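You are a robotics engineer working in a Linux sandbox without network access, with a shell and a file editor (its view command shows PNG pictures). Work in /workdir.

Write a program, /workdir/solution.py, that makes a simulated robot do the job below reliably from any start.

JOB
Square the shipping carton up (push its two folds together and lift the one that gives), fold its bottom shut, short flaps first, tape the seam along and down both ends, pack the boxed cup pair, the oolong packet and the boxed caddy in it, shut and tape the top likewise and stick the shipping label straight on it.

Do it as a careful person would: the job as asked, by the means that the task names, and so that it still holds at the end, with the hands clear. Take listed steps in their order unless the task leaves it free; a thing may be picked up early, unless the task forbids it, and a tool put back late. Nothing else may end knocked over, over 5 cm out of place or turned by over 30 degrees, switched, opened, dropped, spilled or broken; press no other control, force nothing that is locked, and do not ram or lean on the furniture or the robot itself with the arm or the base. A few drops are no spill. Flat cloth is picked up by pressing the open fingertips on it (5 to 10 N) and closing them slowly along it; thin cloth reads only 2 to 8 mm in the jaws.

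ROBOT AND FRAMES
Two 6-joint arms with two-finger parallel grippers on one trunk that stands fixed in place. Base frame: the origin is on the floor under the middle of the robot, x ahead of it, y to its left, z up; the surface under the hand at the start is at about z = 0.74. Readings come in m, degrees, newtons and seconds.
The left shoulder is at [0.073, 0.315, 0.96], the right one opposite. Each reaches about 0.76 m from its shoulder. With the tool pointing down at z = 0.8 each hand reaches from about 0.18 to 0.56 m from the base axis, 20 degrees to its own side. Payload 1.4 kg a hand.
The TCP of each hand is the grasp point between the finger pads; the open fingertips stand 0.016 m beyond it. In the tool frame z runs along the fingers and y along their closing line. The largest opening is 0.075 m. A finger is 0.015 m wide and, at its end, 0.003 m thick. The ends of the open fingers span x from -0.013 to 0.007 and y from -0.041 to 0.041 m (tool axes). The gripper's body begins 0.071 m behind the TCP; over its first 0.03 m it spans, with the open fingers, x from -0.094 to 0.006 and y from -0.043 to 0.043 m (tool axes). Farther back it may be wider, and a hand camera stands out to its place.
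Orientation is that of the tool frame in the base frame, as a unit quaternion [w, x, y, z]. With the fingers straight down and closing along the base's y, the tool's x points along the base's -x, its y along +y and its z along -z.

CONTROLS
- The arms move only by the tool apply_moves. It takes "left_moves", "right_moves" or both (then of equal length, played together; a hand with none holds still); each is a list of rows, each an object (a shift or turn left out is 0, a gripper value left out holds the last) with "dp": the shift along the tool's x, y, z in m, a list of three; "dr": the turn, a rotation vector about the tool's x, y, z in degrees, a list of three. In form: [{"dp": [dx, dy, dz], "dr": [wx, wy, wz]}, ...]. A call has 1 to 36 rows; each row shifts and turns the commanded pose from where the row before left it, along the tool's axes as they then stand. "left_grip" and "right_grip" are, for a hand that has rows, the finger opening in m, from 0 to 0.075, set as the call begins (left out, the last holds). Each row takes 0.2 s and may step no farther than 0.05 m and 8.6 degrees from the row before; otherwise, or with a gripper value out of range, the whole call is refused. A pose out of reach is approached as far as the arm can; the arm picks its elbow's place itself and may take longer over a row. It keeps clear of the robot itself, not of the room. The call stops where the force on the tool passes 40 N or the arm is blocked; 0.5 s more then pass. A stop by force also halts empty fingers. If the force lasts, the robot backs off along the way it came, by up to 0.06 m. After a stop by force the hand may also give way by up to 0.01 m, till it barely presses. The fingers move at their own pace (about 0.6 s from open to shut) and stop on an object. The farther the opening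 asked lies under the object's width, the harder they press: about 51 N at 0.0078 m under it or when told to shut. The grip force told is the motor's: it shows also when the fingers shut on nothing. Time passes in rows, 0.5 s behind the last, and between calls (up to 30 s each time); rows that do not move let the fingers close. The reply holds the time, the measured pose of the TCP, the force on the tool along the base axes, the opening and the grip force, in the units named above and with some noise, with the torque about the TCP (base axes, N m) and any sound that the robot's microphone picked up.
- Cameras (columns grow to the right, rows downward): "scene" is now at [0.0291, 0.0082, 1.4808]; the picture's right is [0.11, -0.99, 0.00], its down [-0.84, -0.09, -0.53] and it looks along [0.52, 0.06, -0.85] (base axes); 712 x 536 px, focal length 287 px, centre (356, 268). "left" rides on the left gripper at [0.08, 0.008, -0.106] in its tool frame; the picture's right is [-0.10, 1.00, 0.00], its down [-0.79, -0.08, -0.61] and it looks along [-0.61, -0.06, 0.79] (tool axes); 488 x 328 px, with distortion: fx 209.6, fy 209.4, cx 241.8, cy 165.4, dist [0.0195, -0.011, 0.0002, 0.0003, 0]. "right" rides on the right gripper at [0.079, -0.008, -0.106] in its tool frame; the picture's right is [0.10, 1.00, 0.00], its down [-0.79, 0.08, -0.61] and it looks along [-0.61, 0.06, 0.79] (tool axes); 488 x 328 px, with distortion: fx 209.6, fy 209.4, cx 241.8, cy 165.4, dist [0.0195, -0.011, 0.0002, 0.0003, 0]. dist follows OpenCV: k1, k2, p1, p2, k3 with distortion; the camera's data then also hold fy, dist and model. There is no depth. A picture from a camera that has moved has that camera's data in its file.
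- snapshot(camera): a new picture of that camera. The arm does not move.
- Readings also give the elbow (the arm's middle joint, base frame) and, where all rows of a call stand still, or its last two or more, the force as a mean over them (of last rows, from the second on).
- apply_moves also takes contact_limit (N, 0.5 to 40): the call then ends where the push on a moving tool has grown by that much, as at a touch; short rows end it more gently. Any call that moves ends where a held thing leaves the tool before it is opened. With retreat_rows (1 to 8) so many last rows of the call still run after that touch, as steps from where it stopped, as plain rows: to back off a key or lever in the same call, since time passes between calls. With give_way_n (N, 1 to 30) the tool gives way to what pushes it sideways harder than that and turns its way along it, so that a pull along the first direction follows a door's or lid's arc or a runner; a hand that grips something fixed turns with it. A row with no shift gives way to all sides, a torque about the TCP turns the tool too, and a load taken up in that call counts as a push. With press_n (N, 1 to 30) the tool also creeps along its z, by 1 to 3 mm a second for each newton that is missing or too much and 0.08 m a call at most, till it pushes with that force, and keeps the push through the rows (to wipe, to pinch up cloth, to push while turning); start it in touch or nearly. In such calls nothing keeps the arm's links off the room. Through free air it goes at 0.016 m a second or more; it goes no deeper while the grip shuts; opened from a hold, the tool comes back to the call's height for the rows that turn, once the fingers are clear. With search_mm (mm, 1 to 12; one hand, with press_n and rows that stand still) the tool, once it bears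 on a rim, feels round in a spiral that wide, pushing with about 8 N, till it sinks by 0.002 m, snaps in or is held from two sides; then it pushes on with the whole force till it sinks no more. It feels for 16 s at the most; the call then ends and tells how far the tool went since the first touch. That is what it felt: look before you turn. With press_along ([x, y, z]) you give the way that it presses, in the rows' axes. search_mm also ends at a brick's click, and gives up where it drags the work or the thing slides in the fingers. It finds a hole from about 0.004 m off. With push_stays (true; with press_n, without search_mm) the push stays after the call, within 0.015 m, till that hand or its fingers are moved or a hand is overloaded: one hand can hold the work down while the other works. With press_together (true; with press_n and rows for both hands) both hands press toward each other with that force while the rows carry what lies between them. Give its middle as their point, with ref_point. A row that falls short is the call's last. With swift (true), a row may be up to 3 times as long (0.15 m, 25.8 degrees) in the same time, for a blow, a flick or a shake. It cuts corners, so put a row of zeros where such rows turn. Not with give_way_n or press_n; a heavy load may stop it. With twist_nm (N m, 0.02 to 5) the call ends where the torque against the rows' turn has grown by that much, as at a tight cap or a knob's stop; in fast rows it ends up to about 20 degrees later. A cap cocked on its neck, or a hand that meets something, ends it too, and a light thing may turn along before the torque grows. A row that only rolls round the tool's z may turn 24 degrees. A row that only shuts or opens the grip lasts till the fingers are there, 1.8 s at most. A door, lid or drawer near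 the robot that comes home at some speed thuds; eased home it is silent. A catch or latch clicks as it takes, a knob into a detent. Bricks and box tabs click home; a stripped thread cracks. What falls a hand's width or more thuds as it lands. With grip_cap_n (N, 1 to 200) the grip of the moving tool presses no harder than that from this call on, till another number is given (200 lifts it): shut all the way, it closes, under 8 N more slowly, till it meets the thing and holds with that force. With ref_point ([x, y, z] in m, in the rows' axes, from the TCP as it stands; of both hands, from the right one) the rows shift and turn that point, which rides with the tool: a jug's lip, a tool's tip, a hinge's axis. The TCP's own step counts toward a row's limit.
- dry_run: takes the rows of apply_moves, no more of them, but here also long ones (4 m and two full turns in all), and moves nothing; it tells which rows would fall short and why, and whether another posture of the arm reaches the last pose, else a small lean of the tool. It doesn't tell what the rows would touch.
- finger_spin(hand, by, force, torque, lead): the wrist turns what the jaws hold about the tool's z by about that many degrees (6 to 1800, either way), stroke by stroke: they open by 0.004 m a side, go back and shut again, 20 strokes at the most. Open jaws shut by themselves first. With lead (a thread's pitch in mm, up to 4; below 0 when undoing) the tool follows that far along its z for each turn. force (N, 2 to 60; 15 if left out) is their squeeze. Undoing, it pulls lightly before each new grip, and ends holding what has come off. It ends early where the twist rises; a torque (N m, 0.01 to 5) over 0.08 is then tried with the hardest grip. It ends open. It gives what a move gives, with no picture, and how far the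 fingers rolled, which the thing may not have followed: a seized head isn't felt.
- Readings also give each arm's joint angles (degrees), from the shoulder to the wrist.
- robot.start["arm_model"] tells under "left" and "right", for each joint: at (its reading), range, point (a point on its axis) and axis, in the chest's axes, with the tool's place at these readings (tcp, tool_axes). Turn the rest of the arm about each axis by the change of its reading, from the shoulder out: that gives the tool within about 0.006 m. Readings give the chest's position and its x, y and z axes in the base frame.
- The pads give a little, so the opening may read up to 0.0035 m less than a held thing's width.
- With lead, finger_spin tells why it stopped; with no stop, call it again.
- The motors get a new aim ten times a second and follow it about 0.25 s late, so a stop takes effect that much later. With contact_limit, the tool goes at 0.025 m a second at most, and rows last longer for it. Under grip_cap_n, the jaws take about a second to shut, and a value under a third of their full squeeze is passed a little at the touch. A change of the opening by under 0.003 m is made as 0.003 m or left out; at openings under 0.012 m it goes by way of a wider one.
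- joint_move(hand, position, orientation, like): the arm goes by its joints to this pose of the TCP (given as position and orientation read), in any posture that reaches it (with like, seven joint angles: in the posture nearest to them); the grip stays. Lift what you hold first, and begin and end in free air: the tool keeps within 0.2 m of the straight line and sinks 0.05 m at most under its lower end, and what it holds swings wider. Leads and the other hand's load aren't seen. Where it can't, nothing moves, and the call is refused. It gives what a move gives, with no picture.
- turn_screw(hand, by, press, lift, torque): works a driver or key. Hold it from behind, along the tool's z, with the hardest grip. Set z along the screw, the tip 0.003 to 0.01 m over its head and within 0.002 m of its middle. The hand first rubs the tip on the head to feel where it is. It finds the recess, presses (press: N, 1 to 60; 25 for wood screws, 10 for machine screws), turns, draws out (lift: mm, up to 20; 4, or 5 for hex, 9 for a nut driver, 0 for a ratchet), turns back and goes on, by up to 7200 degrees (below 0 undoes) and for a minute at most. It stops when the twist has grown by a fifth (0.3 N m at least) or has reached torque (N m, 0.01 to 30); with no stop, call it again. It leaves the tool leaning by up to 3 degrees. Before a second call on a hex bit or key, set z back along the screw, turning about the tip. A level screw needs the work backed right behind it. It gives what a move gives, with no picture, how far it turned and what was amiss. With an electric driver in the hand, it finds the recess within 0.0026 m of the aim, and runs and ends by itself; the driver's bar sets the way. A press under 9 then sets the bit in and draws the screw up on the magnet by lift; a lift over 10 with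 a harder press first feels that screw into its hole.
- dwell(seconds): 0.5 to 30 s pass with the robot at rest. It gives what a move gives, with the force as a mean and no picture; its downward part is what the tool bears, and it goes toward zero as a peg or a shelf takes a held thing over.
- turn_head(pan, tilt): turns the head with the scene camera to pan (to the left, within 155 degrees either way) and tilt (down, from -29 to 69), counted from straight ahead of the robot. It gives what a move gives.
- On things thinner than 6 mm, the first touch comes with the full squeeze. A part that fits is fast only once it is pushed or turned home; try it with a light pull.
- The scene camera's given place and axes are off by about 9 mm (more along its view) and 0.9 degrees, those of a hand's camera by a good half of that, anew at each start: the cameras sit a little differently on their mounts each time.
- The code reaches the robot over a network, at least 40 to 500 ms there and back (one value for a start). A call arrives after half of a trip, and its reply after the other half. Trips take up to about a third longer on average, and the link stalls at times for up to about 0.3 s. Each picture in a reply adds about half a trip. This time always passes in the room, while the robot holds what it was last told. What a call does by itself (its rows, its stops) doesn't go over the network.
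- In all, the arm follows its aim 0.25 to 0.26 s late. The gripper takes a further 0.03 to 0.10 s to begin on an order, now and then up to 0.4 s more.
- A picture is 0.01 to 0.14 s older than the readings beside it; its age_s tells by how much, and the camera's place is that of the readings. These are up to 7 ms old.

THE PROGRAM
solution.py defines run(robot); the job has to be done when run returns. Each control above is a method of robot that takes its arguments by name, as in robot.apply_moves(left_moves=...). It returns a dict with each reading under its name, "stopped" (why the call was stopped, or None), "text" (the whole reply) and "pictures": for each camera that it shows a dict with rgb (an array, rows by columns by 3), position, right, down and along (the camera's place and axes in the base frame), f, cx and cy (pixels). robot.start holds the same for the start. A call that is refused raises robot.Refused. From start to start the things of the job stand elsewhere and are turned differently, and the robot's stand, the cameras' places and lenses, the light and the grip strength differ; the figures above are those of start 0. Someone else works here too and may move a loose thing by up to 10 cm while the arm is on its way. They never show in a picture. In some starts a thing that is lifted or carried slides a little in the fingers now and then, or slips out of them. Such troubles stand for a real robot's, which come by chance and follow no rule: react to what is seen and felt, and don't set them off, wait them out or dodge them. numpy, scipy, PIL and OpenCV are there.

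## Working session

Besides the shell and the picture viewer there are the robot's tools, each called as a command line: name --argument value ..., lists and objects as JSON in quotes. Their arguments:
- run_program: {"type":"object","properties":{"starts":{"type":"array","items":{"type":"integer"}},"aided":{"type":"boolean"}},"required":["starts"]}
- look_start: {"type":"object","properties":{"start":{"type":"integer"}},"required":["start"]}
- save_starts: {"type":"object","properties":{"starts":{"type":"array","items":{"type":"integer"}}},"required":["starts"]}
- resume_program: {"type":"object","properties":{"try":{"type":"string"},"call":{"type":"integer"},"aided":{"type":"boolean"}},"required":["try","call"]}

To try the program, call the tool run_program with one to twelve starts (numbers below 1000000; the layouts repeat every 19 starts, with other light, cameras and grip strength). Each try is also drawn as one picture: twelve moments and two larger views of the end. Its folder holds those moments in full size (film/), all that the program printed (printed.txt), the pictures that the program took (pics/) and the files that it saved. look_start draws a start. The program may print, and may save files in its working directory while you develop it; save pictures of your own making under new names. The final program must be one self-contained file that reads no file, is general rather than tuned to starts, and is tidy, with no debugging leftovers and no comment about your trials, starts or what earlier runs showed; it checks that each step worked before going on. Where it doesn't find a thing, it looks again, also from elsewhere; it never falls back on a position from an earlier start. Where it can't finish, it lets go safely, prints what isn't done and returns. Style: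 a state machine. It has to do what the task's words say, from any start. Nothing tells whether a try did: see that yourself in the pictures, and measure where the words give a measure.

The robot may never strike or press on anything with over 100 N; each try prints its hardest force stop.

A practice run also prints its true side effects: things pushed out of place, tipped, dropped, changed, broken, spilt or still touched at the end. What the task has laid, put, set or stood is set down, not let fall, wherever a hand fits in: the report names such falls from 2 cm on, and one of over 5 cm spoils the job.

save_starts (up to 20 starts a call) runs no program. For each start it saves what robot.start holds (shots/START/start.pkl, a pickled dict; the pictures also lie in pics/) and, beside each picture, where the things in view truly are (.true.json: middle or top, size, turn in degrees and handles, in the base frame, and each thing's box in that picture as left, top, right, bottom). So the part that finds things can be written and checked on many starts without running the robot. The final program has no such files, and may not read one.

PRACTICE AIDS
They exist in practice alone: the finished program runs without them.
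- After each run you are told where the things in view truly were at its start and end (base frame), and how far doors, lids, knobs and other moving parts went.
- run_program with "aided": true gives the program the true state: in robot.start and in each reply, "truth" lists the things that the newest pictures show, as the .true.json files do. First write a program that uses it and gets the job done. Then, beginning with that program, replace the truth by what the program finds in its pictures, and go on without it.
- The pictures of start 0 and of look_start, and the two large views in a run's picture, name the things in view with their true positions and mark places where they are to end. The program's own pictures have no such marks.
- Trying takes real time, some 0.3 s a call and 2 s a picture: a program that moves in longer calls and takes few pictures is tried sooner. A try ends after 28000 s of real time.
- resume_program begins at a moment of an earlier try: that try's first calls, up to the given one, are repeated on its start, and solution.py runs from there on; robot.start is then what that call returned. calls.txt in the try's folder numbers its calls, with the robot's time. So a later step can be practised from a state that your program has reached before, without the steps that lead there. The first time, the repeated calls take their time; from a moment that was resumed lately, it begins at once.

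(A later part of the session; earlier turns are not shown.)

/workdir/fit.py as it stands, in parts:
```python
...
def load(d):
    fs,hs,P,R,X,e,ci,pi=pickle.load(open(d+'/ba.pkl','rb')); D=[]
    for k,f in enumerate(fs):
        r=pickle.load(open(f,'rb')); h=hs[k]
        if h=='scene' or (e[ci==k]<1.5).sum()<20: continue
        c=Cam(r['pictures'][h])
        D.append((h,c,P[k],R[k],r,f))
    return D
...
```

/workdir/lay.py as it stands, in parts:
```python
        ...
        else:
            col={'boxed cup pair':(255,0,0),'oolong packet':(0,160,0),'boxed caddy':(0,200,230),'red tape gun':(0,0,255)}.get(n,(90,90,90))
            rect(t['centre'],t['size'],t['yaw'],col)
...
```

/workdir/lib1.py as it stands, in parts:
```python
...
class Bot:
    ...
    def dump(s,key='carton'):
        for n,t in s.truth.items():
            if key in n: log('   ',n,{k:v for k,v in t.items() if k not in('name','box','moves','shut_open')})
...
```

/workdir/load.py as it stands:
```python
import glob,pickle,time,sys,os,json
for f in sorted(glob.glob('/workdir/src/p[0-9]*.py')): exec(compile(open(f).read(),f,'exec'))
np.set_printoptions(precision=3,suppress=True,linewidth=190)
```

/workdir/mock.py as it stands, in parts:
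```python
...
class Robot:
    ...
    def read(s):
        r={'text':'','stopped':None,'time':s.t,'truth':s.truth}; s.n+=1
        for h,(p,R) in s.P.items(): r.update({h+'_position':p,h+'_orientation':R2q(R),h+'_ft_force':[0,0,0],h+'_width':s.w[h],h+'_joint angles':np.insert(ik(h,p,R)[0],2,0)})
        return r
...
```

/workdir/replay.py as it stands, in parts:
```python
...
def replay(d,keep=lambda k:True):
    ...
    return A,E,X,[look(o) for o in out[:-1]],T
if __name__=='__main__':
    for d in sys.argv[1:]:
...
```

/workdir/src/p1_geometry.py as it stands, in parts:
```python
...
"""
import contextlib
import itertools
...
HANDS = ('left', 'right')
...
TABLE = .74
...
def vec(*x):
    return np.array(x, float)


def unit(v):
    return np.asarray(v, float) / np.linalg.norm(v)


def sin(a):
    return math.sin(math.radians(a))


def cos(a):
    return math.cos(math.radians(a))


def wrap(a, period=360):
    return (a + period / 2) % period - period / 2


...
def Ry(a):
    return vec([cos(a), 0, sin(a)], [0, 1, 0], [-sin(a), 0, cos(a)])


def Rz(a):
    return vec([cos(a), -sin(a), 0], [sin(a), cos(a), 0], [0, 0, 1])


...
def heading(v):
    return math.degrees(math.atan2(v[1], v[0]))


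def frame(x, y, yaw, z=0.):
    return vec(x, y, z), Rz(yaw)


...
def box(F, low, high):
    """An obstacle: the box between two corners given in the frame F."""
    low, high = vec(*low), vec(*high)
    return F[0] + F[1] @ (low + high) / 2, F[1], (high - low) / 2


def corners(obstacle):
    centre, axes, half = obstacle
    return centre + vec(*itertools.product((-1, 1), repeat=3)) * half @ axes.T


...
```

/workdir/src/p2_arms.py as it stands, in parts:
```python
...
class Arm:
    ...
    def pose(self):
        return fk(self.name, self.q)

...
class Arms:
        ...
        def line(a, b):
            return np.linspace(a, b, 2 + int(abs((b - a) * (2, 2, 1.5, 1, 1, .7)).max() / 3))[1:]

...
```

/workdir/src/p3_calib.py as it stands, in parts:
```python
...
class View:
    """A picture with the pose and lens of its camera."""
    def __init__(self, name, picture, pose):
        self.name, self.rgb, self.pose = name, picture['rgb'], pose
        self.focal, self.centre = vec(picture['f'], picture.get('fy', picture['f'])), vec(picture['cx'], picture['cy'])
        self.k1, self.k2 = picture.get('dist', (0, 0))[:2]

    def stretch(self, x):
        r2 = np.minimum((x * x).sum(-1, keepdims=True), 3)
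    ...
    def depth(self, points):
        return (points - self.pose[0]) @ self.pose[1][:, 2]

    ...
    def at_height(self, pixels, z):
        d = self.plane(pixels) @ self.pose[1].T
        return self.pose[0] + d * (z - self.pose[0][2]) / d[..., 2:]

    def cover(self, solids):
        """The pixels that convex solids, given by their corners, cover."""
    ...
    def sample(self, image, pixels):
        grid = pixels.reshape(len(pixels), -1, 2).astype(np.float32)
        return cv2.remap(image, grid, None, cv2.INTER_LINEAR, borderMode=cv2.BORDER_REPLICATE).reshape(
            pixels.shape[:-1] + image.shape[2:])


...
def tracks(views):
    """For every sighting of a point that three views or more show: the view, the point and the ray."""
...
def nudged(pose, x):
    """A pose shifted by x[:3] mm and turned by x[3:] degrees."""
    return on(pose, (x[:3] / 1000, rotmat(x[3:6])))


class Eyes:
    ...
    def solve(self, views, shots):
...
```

View /workdir/tmp/a.png

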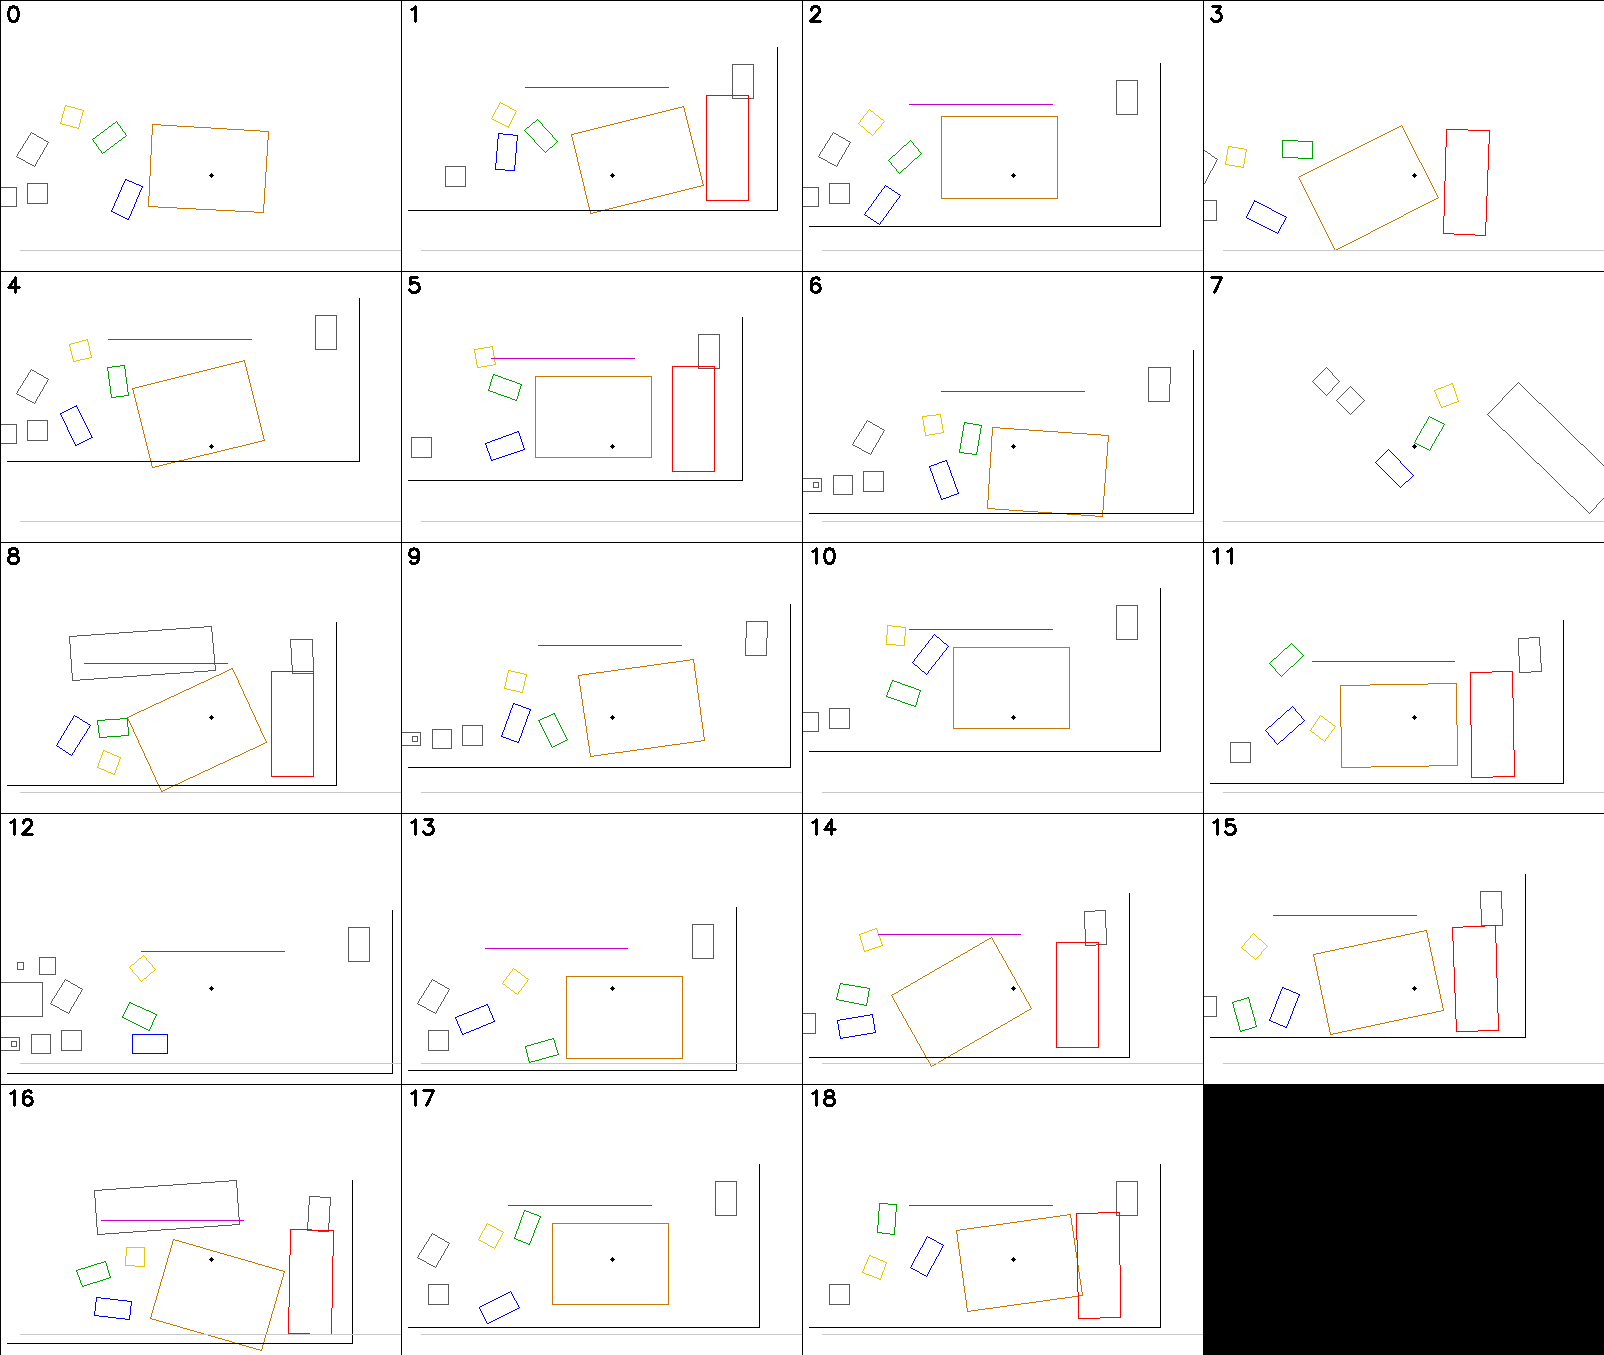

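```bash
cd /workdir; cat > src/p4_things.py <<'E'

# ---------------------------------------------------------------- things and how they are found

# hue, its tolerance, and the saturations at which a pixel begins to count and counts fully
TINTS = {'card': (55, 30, .08, .26), 'tape': (58, 14, .4, .52), 'gun': (42, 26, .36, .54), 'red': (24, 18, .3, .5),
         'blue': (-110, 35, .12, .32), 'green': (160, 55, .06, .22), 'yellow': (78, 12, .2, .48)}


def ramp(x, low, high):
    return np.clip((x - low) / (high - low), 0, 1)


def tinted(view, tint):
    """How much each pixel of a view has a colour, from 0 to 1."""
    if tint not in view.tints:
        r, g, b = view.colour.transpose(2, 0, 1)
        value, warmth = view.colour.max(2), (r + g) / 2 - b
        saturation = np.hypot(r - g, warmth) / (value + .05)
        if tint in TINTS:
            hue, tolerance, low, high = TINTS[tint]
            off = abs(wrap(np.degrees(np.arctan2(warmth, r - g)) - hue))
            image = ramp(off, tolerance + 4, tolerance - 4) * ramp(saturation, low, high)
        else:
            image = (ramp(value, .8, .45) * ramp(saturation, .34, .24) if tint == 'dark' else
                     ramp(value, .5, .85) * ramp(saturation, .2, .1))
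        view.tints[tint] = image.astype(np.float32)
    return view.tints[tint]


def cuboid(low, high):
    return vec(*itertools.product(*zip(low, high)))


def drum(x, y, radius, low, high):
    return vec(*[(x + radius * cos(a), y + radius * sin(a), z) for a in range(0, 360, 20) for z in (low, high)])


class Thing:
    """Convex solids of one colour, with a pose and perhaps some angles that give their shape."""
    pad = 0.

    def __init__(self, name, tint, pose, parts=(), shape=()):
        self.name, self.tint, self.pose, self.fixed_parts, self.shape = name, tint, pose, parts, vec(*shape)

    def parts(self):
        return self.fixed_parts

    def solids(self):
        return [self.pose[0] + part @ self.pose[1].T for part in self.parts()]

    def boxes(self):
        return [box(self.pose, part.min(0) - self.pad, part.max(0) + self.pad) for part in self.parts()]

    def at(self, pose, shape=None):
        other = copy.copy(self)
        other.pose, other.shape = pose, self.shape if shape is None else vec(*shape)
        return other

    def varied(self, x):
        return self.at(nudged(self.pose, x), self.shape + x[6:])

    def on_table(self, shift, turn, *shape):
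        """The spread (mm and degrees) of a thing that can only slide and turn on the table."""
        up = np.round(abs(self.pose[1][2]))
        return np.r_[shift * (1 - up), turn * up, shape, np.zeros(len(self.shape) - len(shape))]


def outline(view, solids, blocked):
    """Points on the visible outline: weights of the solids' corners, and outward directions in the picture."""
    points = np.vstack(solids)
    pixels, near = view.pixels(points).astype(np.float32), view.depth(points) < .03
    mixes, normals, first, unit_rows = [], [], 0, np.eye(len(points))
    for solid in solids:
        hull = first + cv2.convexHull(pixels[first:first + len(solid)], returnPoints=False)[:, 0]
        first += len(solid)
        for i, j in zip(hull, np.roll(hull, -1)):
            along = pixels[j] - pixels[i]
            length = np.linalg.norm(along)
            if length > 2 and not near[i] and not near[j]:
                n = int(min(30, 1 + length / 4))
                t = (np.arange(n)[:, None] + .5) / n
                mixes.append((1 - t) * unit_rows[i] + t * unit_rows[j])
                normals += [(along[1] / length, -along[0] / length)] * n
    if not mixes:
        return np.zeros((0, len(points))), np.zeros((0, 2))
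    mixes, normals = np.vstack(mixes), np.array(normals)
    at = view.pixels(mixes @ points)
    keep = ((at > 4) & (at < vec(*blocked.shape[::-1]) - 5)).all(1)
    keep &= view.sample((view.cover(solids) | blocked).astype(np.float32), at + 3 * normals) < .1
    keep &= view.sample(blocked.astype(np.float32), at - 3 * normals) < .1
    return mixes[keep], normals[keep]


def edges(view, tint, at, normals, reach, blocked):
    """How far along each normal the colour ends (pixels), and whether it does."""
    n = int(np.clip(reach.max(), 2, 40))
    offsets = np.arange(-n - 4, n + 5)
    lines = at[:, None] + offsets[:, None] * normals[:, None]
    level, gone = view.sample(tinted(view, tint), lines), view.sample(blocked.astype(np.float32), lines)
    fall = ndimage.correlate1d(level, vec(.2, .4, .4, 0, -.4, -.4, -.2))
    fall[ndimage.maximum_filter1d(gone, 7) > .1] = 0
    worth = (fall * (1 - .4 * (offsets / np.maximum(reach, 2)[:, None]) ** 2))[:, 4:-4]
    rows, k = np.arange(len(at)), worth.argmax(1) + 4
    a, b, c = fall[rows, k - 1], fall[rows, k], fall[rows, k + 1]
    return offsets[k] + np.clip((a - c) / np.minimum(2 * (a - 2 * b + c), -1e-6), -.7, .7), worth.max(1) > .3


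def fit(thing, views, spread, others=(), reach=.02):
    """Move a thing, within a spread, so that its outline meets the edges of its colour in the views.

    The result tells in .seen how many points of its outline are in view, and in .match what share of them fit.
    """
    free = np.flatnonzero(spread)
    basis, x = np.diag(spread)[free], np.zeros(len(free))
    hidden = [view.hidden | view.cover([s for other in others for s in other.solids()]) for view in views]
    for limit in np.geomspace(reach, .004, 7):
        now = thing.varied(x @ basis)
        solids = now.solids()
        points = np.vstack(solids)
        slopes = np.array([np.vstack(thing.varied((x + d) @ basis).solids()) - points for d in .01 * np.eye(len(x))])
        J, r, seen, met = [np.zeros((0, len(x)))], [np.zeros(0)], 0, 0
        for view, blocked in zip(views, hidden):
            mixes, normals = outline(view, solids, blocked)
            if len(mixes) < 6:
                continue
            places = mixes @ points
            at, scale = view.pixels(places), view.focal[0] / view.depth(places)
            off, found = edges(view, thing.tint, at + (thing.pad * scale)[:, None] * normals, normals, limit * scale, blocked)
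            noise = (.5 + .001 * scale) * math.sqrt(1 + len(at) / 25)
            J.append((((view.pixels(places + mixes @ slopes) - at) * normals).sum(2).T / .01 / noise[:, None])[found])
            r.append(np.c_[off / noise, np.maximum(1, .4 * limit * scale) / noise][found].ravel())
            seen, met = seen + len(at), met + (found & (abs(off) < 1 + .002 * scale)).sum()
        J, (r, bound), step = np.vstack(J), np.concatenate(r).reshape(-1, 2).T, np.zeros(len(x))
        for _ in range(4):
            weighted = J.T / (1 + ((r - J @ step) / bound) ** 2)
            step = np.linalg.solve(weighted @ J + np.eye(len(x)), weighted @ r - x)
        x += step
    now = thing.varied(x @ basis)
    now.seen, now.match = seen, met / max(seen, 1)
    return now


def overlap(thing, view, others=()):
    """What share of a thing's visible pixels have its colour, and what share of it is visible."""
    whole = view.cover(thing.solids())
    visible = whole & ~view.hidden & ~view.cover([s for other in others for s in other.solids()])
    return tinted(view, thing.tint)[visible].sum() / max(visible.sum(), 1), visible.sum() / max(whole.sum(), 1)


def patches(view, tint, height, least, others=()):
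    """Patches of a colour within reach, as rectangles at a height: (middle, length, width, heading of the length)."""
    mask = (tinted(view, tint) > .5) & ~view.hidden & ~view.cover([s for other in others for s in other.solids()])
    labels, _ = ndimage.label(ndimage.binary_opening(ndimage.binary_closing(mask), np.ones((2, 2))))
    for k, window in enumerate(ndimage.find_objects(labels), 1):
        pixels = np.argwhere(labels[window] == k)[:, ::-1] + (window[1].start, window[0].start)
        points = view.at_height(pixels, height)
        if len(pixels) * (view.depth(points).mean() / view.focal[0]) ** 2 > least:
            middle, (a, b), angle = cv2.minAreaRect(points[:, :2].astype(np.float32))
            if math.hypot(*middle) < 1:
                yield vec(*middle, height), max(a, b), min(a, b), angle if a > b else angle + 90


class Carton(Thing):
    """Four walls around the z axis, whose bottom flaps are at +z.

    Its shape: the angle between the walls, then how far each flap is bent in, at the bottom and at the top,
    in the order left, right (short ones), +x, -x (long ones).
    """
    pad = .0018
    U, V, WALL, FLAP = .1017, .0715, .048, .072

    def __init__(self, pose):
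        super().__init__('carton', 'card', pose, shape=[2] + [0] * 8)

    def parts(self):
        u, v = vec(0, self.U, 0), self.V * vec(sin(self.shape[0]), -cos(self.shape[0]), 0)
        walls = [(u, v), (-u, v), (v, u), (-v, u)]
        parts = [cuboid((-1, -1, -1), (1, 1, 1)) @ vec(v, u, (0, 0, self.WALL))]
        for end, bends in zip((1, -1), self.shape[1:].reshape(2, 4)):
            for (middle, half), bend in zip(walls, bends):
                inward = unit(half * (middle @ half) / (half @ half) - middle)
                reach = self.FLAP * (inward * sin(bend) + (0, 0, end * cos(bend)))
                parts.append(vec(*[middle + (0, 0, end * self.WALL) + s * (half - .003 * unit(half)) + t * reach
                                   for s in (-1, 1) for t in (0, 1)]))
        return parts

    @property
    def yaw(self):
        return heading(self.pose[1][:, 1]) - 90


def find_carton(view, others):
    guesses = [Carton((middle, Rz(wrap(angle + 90, 180)) @ Ry(-90)))
               for middle, _, _, angle in patches(view, 'card', TABLE + .007, .04, others)]
    return best_of(guesses, view, others)


def best_of(guesses, view, others, need=.6):
    """The guess that fits a view best, or None."""
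    found = [fit(guess, [view], guess.on_table(20, 15), others) for guess in guesses]
    scores = [thing.match * (thing.seen > 12) * min(1, overlap(thing, view, others)[0] / .6) for thing in found]
    return found[np.argmax(scores)] if max(scores, default=0) > need else None


GOODS = {'boxed cup pair': ('blue', (.104, .054, .038)), 'oolong packet': ('green', (.088, .05, .034)),
         'boxed caddy': ('yellow', (.054, .054, .04))}


def find_good(name, view, others):
    tint, size = GOODS[name]
    size = vec(*size)
    guesses = [Thing(name, tint, frame(*middle[:2], angle + turn, TABLE + size[2] / 2), [cuboid(-size / 2, size / 2)])
               for middle, length, _, angle in patches(view, tint, TABLE + size[2] / 2, .3 * size[0] * size[1], others)
               if length < 2 * size[0] + .02 for turn in (0, -30, 30)]
    return best_of(guesses, view, others)


# The gun lies on its side; its frame is at the roller, with x away from the handle and z up.
GUN_HEIGHT = .029
ROLL, HANDLE = drum(-.107, .058, .055, -.024, .026), cuboid((-.295, .0185, -.014), (-.175, .0485, .014))


def find_gun(view, others):
    guesses = []
    for roll, across, _, _ in patches(view, 'red', TABLE + 2 * GUN_HEIGHT, .002, others):
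        for handle, length, _, _ in patches(view, 'red', TABLE + .04, .001, others):
            if across < .1 and .06 < length < .16 and .08 < np.linalg.norm(roll - handle) < .18:
                R = Rz(heading(roll - handle) - heading(ROLL.mean(0) - HANDLE.mean(0)))
                place = vec(*(roll - R @ ROLL.mean(0))[:2], TABLE + GUN_HEIGHT)
                guesses.append(Thing('tape gun', 'gun', (place, R), [ROLL, HANDLE]))
    return best_of(guesses, view, others)


# The feeder's frame is at the middle of the label that it offers, with x away from the label's free end.
LABEL_HEIGHT = .075
FEEDER, LABEL = cuboid((-.027, -.059, -LABEL_HEIGHT), (.093, .059, 0)), cuboid((-.05, -.031, 0), (.05, .031, .0003))


def find_feeder(view, others):
    guesses = []
    for middle, length, width, angle in patches(view, 'dark', TABLE + .05, .006, others):
        if length < .24 and width > .09:
            for turn in (0, 90):
                R = Rz(heading(middle) + wrap(angle + turn - heading(middle), 180))
                guesses.append(Thing('label feeder', 'dark', (middle + R @ (-.033, 0, .025), R), [FEEDER]))
    return best_of(guesses, view, others, .4)
E
sed -i 's/^import contextlib$/import contextlib\nimport copy/' src/p1_geometry.py
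python3 - <<'E'
s=open('/workdir/src/p3_calib.py').read()
s=s.replace("""        self.k1, self.k2 = picture.get('dist', (0, 0))[:2]
""","""        self.k1, self.k2 = picture.get('dist', (0, 0))[:2]
        self.tints = {}
""")
open('/workdir/src/p3_calib.py','w').write(s)
E
cat >> load.py <<'E'
def views_of(d):
    X,V,T=pickle.load(open(d+'/views.pkl','rb')); out=[]
    for v in V:
        w=View.__new__(View); w.__dict__.update(v); w.tints={}; out.append(w)
    return X,out,T
def draw(view,things,sc=2,pad=25,boxes=(),crop=True):
    im=cv2.resize(view.rgb[:,:,::-1],None,fx=sc,fy=sc,interpolation=cv2.INTER_CUBIC); P=[]
    for t in things:
        if t is None: continue
        S=t.solids(); m,n=outline(view,S,view.hidden); p=view.pixels(m@np.vstack(S)); P.append(p)
        for q in p: cv2.circle(im,tuple(int(x) for x in (q+.5)*sc),1,(255,0,255),-1)
    for b in boxes:
        c=view.pixels(corners(b))
        for i in range(8):
            for j in (1,2,4):
                if i&j==0: cv2.line(im,*[tuple(int(x) for x in (c[k]+.5)*sc) for k in(i,i|j)],(0,200,0),1)
    if crop and P and len(np.vstack(P)):
        P=np.vstack(P); a=np.maximum(0,(P.min(0)-pad)*sc).astype(int); b=((P.max(0)+pad)*sc).astype(int); im=im[a[1]:b[1],a[0]:b[0]]
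    return im
def sheet(ims,cols,out='/workdir/tmp/a.png'):
    H=max(i.shape[0] for i in ims);W=max(i.shape[1] for i in ims)
    ims=[cv2.copyMakeBorder(i,0,H-i.shape[0],0,W-i.shape[1],0) for i in ims]
    while len(ims)%cols: ims.append(ims[0]*0)
    cv2.imwrite(out,np.vstack([np.hstack(ims[i:i+cols]) for i in range(0,len(ims),cols)]))
E
ls runs/*/views.pkl
cat > t.py <<'E'
exec(open('load.py').read())
ims=[]
for d in sorted(glob.glob('runs/*/views.pkl')):
    X,V,T=views_of(d[:-10]); S=V[0]; t0=time.time(); th={}
    th['gun']=find_gun(S,[])
    for n in GOODS: th[n]=find_good(n,S,[])
    O=[t for t in th.values() if t]
    th['carton']=find_carton(S,O); th['feeder']=find_feeder(S,O)
    print(d,round(time.time()-t0,2))
    for n,t in th.items():
        if t is None: print('   ',n,None); continue
        def err(t):
            if n=='carton': c=T['shipping carton']; psi=c['yaw']+90; p=vec(*c['centre'])+Rz(psi)@vec(0,-.0715,0); y=t.yaw-psi
            elif n=='gun':
                if 'red tape gun' not in T: return ''
                c=T['red tape gun']; p=vec(*c['centre'])+Rz(c['yaw'])@vec(.1415,-.0505,0); y=heading(t.pose[1][:,0])-c['yaw']
            elif n=='feeder': c=T['shipping label']; p=vec(*c['centre']); y=heading(t.pose[1][:,0])-c['yaw']-90
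            else: c=T[n]; p=vec(*c['centre']); y=wrap(heading(t.pose[1][:,0])-c['yaw'],90)
            return '%s %5.1f m%.2f n%d'%(np.round((t.pose[0]-p)*1000,1),y,t.match,t.seen)
        oth=[o for o in th.values() if o and o is not t and o.name!='carton']
        t2=fit(t,V,t.on_table(20,15),oth,.01); sp=t.on_table(20,15); sp[:3]=20; t3=fit(t,V,sp,oth,.01)
        print('    %-14s'%n,err(t),'|',err(t2),'|',err(t3)); th[n]=t2
    ims.append(draw(S,th.values(),3))
sheet(ims,2)
E
python3 t.py
```

```text
runs/007_start17/views.pkl
runs/007_start2/views.pkl
runs/061_start13/views.pkl
runs/061_start4/views.pkl
runs/061_start8/views.pkl
runs/007_start17/views.pkl 0.34
    gun            [ 2.5 14.6  0. ]   0.6 m0.65 n88 | [ 1.3 11.   0. ]   2.2 m0.37 n1225 | [ 4.3  8.8 -3.7]   2.6 m0.36 n1227
    boxed cup pair [-10.5   2.1   0. ]   3.1 m1.00 n35 | [-11.6   3.6   0. ]  -0.7 m0.62 n412 | [-11.3   4.6  -0.7]  -1.0 m0.62 n409
    oolong packet  [-9.2  4.4  0. ]   2.4 m1.00 n31 | [-8.1  6.4  0. ]   0.8 m0.52 n731 | [-7.4  7.4 -1.4]   0.6 m0.52 n732
    boxed caddy    [-10.5   3.3   0. ]  -4.5 m1.00 n28 | [-11.5   4.8   0. ]   2.7 m0.47 n366 | [-10.7   5.9  -1.3]   2.8 m0.48 n363
    carton         [-4.  12.9  5. ]   0.8 m0.72 n225 | [-3.8 10.7  5. ]  -0.2 m0.41 n6251 | [-4.5  7.  -1.1]   0.3 m0.54 n6277
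    feeder         [ 6.7 11.4  0. ]   0.3 m0.72 n58 | [ 4.3 12.6  0. ]   0.4 m0.47 n596 | [ 7.   9.9 -2.9]   0.6 m0.47 n592
runs/007_start2/views.pkl 0.4
    gun            [2.9 9.2 0. ]  -0.0 m0.69 n80 | [4.  8.4 0. ]   2.1 m0.49 n953 | [ 4.7  4.7 -3.1]   2.1 m0.52 n951
    boxed cup pair [-7.2 -0.5  0. ]   0.5 m0.97 n36 | [-8.1  1.1  0. ]   1.1 m0.75 n303 | [-7.9  2.8 -1.5]   1.5 m0.80 n303
    oolong packet  [-8.4  0.7  0. ]  -1.3 m1.00 n30 | [-8.9  1.2  0. ]  -1.0 m0.69 n704 | [-6.9  3.  -3.5]   0.5 m0.78 n703
    boxed caddy    [-10.2   0.2   0. ]  -5.1 m1.00 n24 | [-10.6   0.    0. ]   1.4 m0.61 n373 | [-7.6  4.  -4.1]   1.9 m0.59 n375
    carton None
    feeder None
runs/061_start13/views.pkl 0.39
    gun            [28.  18.2  0. ]   1.9 m0.69 n84 | [28.1 19.4  0. ]   5.3 m0.56 n441 | [27.  19.1  1.6]   5.0 m0.57 n444
    boxed cup pair [-4.1  3.6  0. ]   4.6 m0.90 n41 | [-4.1  7.5  0. ]   1.7 m0.84 n319 | [-4. 10. -5.]   1.8 m0.85 n319
    oolong packet  [0.8 3.1 0. ]   3.1 m1.00 n22 | [2.5 2.1 0. ]   2.5 m0.92 n364 | [ 2.6  1.9 -0.7]   2.4 m0.92 n364
    boxed caddy    [0.5 9.6 0. ]  -3.2 m1.00 n28 | [ 0.3 10.2  0. ]   2.7 m0.93 n712 | [ 1.  10.2 -2.7]   2.3 m0.92 n712
    carton         [9.2 3.2 5. ]   2.6 m0.77 n137 | [10.3  3.5  5. ]   2.6 m0.78 n4106 | [11.8  3.3  1.8]   2.6 m0.83 n4114
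    feeder         [29.4 18.2  0. ]   2.5 m0.88 n58 | [30.8 17.6  0. ]   1.9 m0.59 n565 | [31.9 17.  -4.6]   1.5 m0.67 n565
runs/061_start4/views.pkl 0.44
    gun            [-2.2 16.3  0. ]  -0.6 m0.62 n64 | [-6.7 -2.   0. ]  -4.2 m0.44 n1127 | [-1.6  2.4 -7.8]  -2.8 m0.55 n1127
    boxed cup pair [-13.7   3.    0. ]   2.1 m0.97 n29 | [-11.1   8.    0. ]   1.2 m0.80 n215 | [-8.9  9.  -4.3]   1.0 m0.90 n220
    oolong packet  [-14.2   7.5   0. ]   3.8 m1.00 n24 | [-13.1   8.4   0. ]   2.4 m0.51 n601 | [ -5.9  12.6 -11. ]   3.9 m0.85 n611
    boxed caddy    [-17.2   6.    0. ]   5.5 m1.00 n22 | [-20.1   1.6   0. ]   7.8 m0.55 n187 | [ -8.7  14.7 -14.2]   8.9 m0.94 n181
    carton         [-11.6  18.2   5. ]   1.4 m0.77 n168 | [-3.4  7.9  5. ]   0.6 m0.42 n6018 | [-2.5 14.4 -9. ]   1.5 m0.78 n6081
    feeder None
runs/061_start8/views.pkl 0.4
    gun            [ 2.  -0.8  0. ]  -0.8 m0.61 n93 | [ -5.2 -12.6   0. ]  -3.6 m0.41 n1144 | [ -2.9 -12.3  -2.1]  -3.4 m0.43 n1145
    boxed cup pair [ 4.  -7.7  0. ]  -1.6 m1.00 n44 | [ 4.1 -8.2  0. ]  -1.4 m0.89 n296 | [ 7.3 -3.5 -7.6]  -0.4 m0.94 n294
    oolong packet  [ 3.5 -6.8  0. ]  -1.7 m1.00 n37 | [ 4.2 -4.8  0. ]   0.2 m0.93 n666 | [ 4.9 -4.7 -4.5]  -0.1 m0.99 n673
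    boxed caddy    [ 3.3 -5.4  0. ]  -2.8 m1.00 n33 | [ 4.  -4.6  0. ]  -0.1 m0.95 n300 | [ 4.6 -3.7 -4.2]  -0.4 m0.99 n293
    carton         [-1.7  2.   5. ]   0.6 m0.80 n203 | [-3.6  0.2  5. ]   0.7 m0.67 n5084 | [-1.3 -0.5 -0.8]   0.5 m0.77 n5177
    feeder         [36.7 29.4  0. ] -94.0 m0.72 n61 | [36.4 27.9  0. ] -89.9 m0.63 n533 | [39.6 27.  -6. ] -90.7 m0.67 n528
```

View /workdir/tmp/a.png

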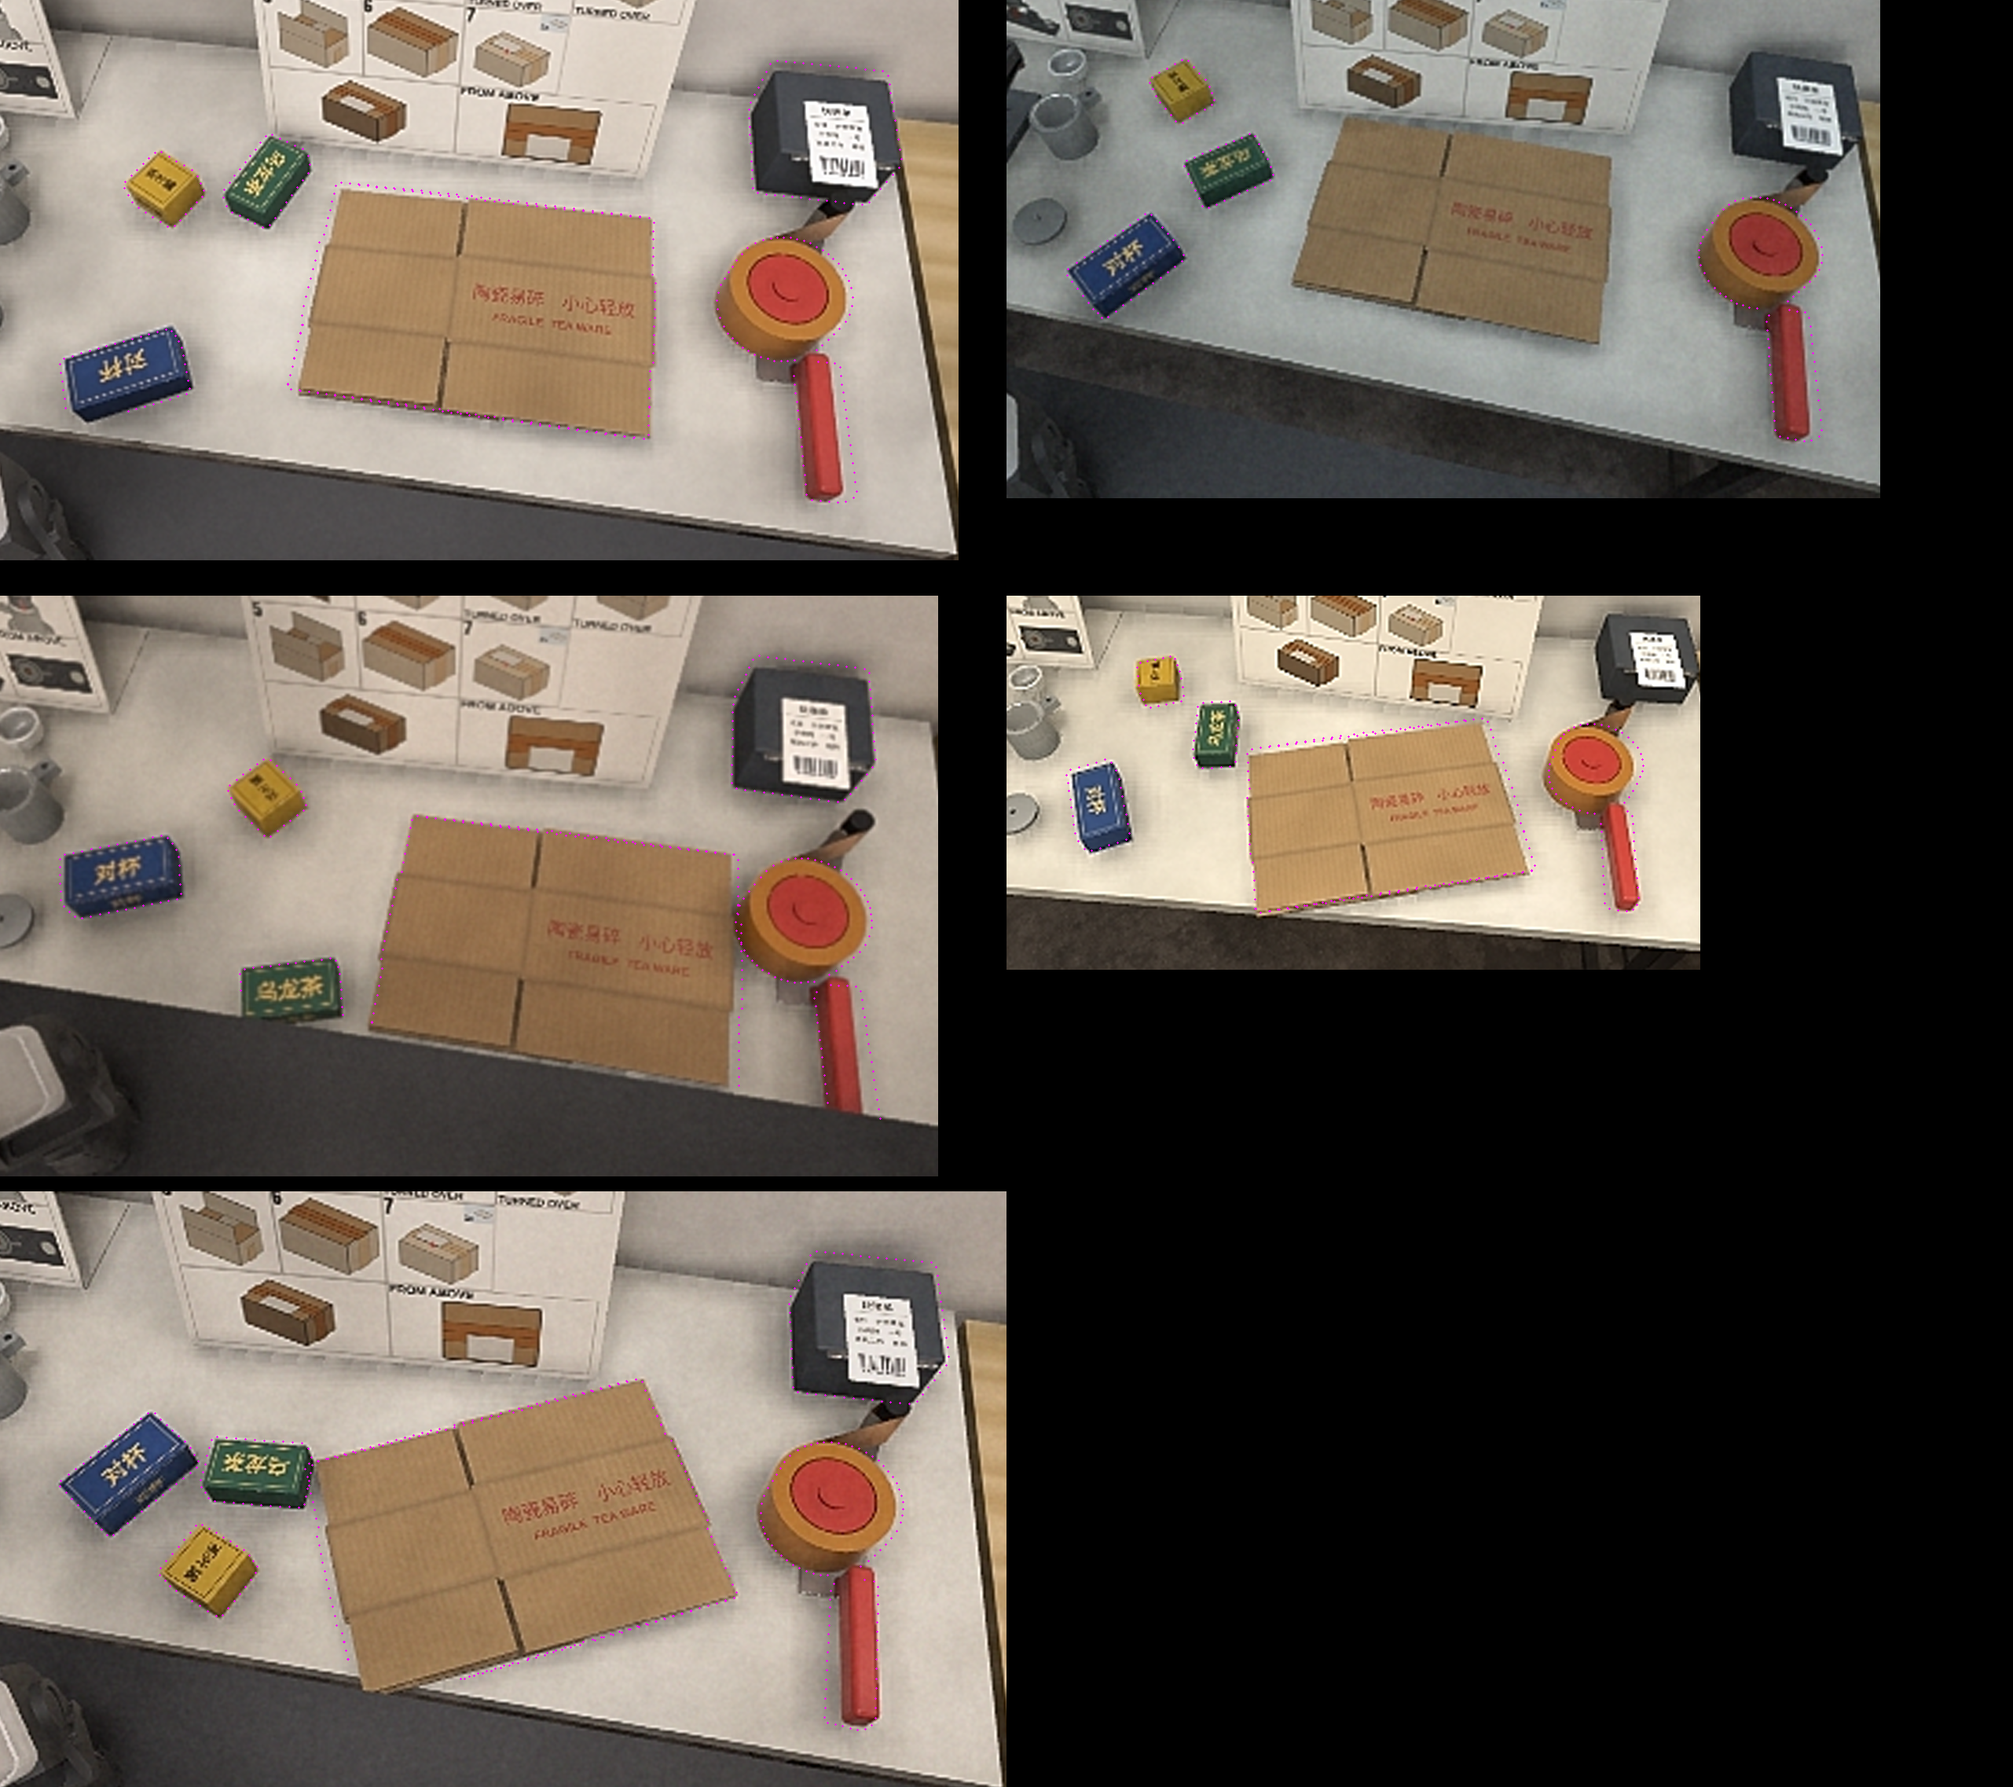

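```bash
cd /workdir; cat > t.py <<'E'
exec(open('replay.py').read().split("if __name__")[0])
for d in ['runs/061_start13','runs/061_start4','runs/061_start8','runs/007_start2','runs/007_start17']:
    A,E,X,V,T=replay(d); s=tracks(V); names=np.array([v.name for v in V])
    has={n:np.bincount(s[1],names[s[0]]==n)>0 for n in('scene','left','right')}
    print(d,'points',s[1].max(),'L&R',(has['left']&has['right']).sum(),'S&L',(has['left']&has['scene']).sum(),'S&R',(has['right']&has['scene']).sum(),'per view',np.bincount(s[0]))
    print('  scene',E.fault['scene'])
    for h in HANDS: print('  ',h,A[h].offset,E.fault[h],A[h].backlash)
    pickle.dump(s,open(d+'/tracks.pkl','wb'))
E
python3 t.py
```

```text
runs/061_start13 points 1027 L&R 649 S&L 234 S&R 270 per view [291 137 133 143 169 185 225 218 132 144  98  81 154 150 131 128 124 242 272 252 255 205 213 316 229 272 277 150 245 210 226 193 326]
  scene [  4.195 -14.88    4.748  -0.302  -0.748  -0.935]
   left [-3.176 -0.243  0.248 -0.146 -2.263  5.461] [-0.544  0.08  -1.993  0.198 -0.219 -0.274] [0.154 0.057 0.099 0.062 0.129 0.152]
   right [ 2.134 -0.659  0.32  -6.168 -0.352 -3.441] [2.406 3.903 3.727 0.032 0.499 0.216] [0.17  0.    0.067 0.017 0.135 0.199]
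runs/061_start4 points 938 L&R 558 S&L 97 S&R 95 per view [111 182 194 165 158 172 202 206 221 157 212 168 228 154 236 214 183 253 211 204 271 267 213 256 232 183 279 229 199 217 188 256 264]
  scene [ 0.833 -8.19   2.329 -0.754 -0.246 -0.747]
   left [-1.036  0.69   0.305  1.018  0.135 -3.353] [0.279 0.598 7.844 0.454 0.104 0.153] [0.203 0.039 0.02  0.051 0.124 0.044]
   right [ 0.931  0.559  0.077 -1.672 -0.628  0.4  ] [-2.768  3.504  4.553 -0.708 -0.153 -0.018] [0.198 0.027 0.032 0.053 0.192 0.092]
runs/061_start8 points 1258 L&R 611 S&L 213 S&R 120 per view [224 270 380 309 338 422 297 169 409 169 229 353 250 244 341 274 232 200 116 199 282 168 204 257 160 127 207  77 121 120  97 110 208]
  scene [ 3.901 -5.719  8.492 -0.594  0.577  0.202]
   left [-0.379  0.058  0.371 -1.907 -3.456 -5.05 ] [-5.538  4.219  3.446 -0.01  -0.47  -0.045] [0.158 0.007 0.03  0.006 0.113 0.057]
   right [-0.269  0.045  0.134 -0.127  1.461  0.86 ] [-3.345 -1.233 -4.98  -0.159 -0.104  0.064] [0.181 0.02  0.055 0.071 0.148 0.099]
runs/007_start2 points 1293 L&R 804 S&L 85 S&R 90 per view [ 96 121 119  49 142 251 179  87 132 109 369 227 334 206 170 397 310 325 265 426 371 304 266 373 218 249 326 232 357]
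  scene [ 1.712 -5.177 15.075  0.242 -0.53  -0.549]
   left [-0.432  0.423 -0.052  1.138  0.048 -0.989] [-0.195 -2.654 -4.789  0.094 -0.16  -0.1  ] [0.188 0.08  0.028 0.211 0.168 0.243]
   right [ 1.3    0.149 -0.205 -0.29   2.043  0.934] [ 1.613  0.26  -6.788  0.287  0.105  0.049] [0.154 0.044 0.025 0.072 0.15  0.263]
runs/007_start17 points 862 L&R 654 S&L 70 S&R 76 per view [ 88 122  86  71 190 120 119  92  77 108  96 300 159 287 127 109 233 196 195 140 234 223 160 166 195 120 122 145 223]
  scene [ -2.044   1.635 -14.146  -0.342  -0.839   0.308]
   left [-0.836 -0.217  1.012  0.967  0.193  0.423] [1.77  1.242 1.442 0.347 0.236 0.113] [0.217 0.109 0.05  0.541 0.292 0.518]
   right [ 0.601 -0.161  0.599 -0.225  0.132  2.221] [ 5.354  4.596  2.805 -0.217  0.858  0.513] [0.185 0.047 0.017 0.093 0.393 0.818]
```

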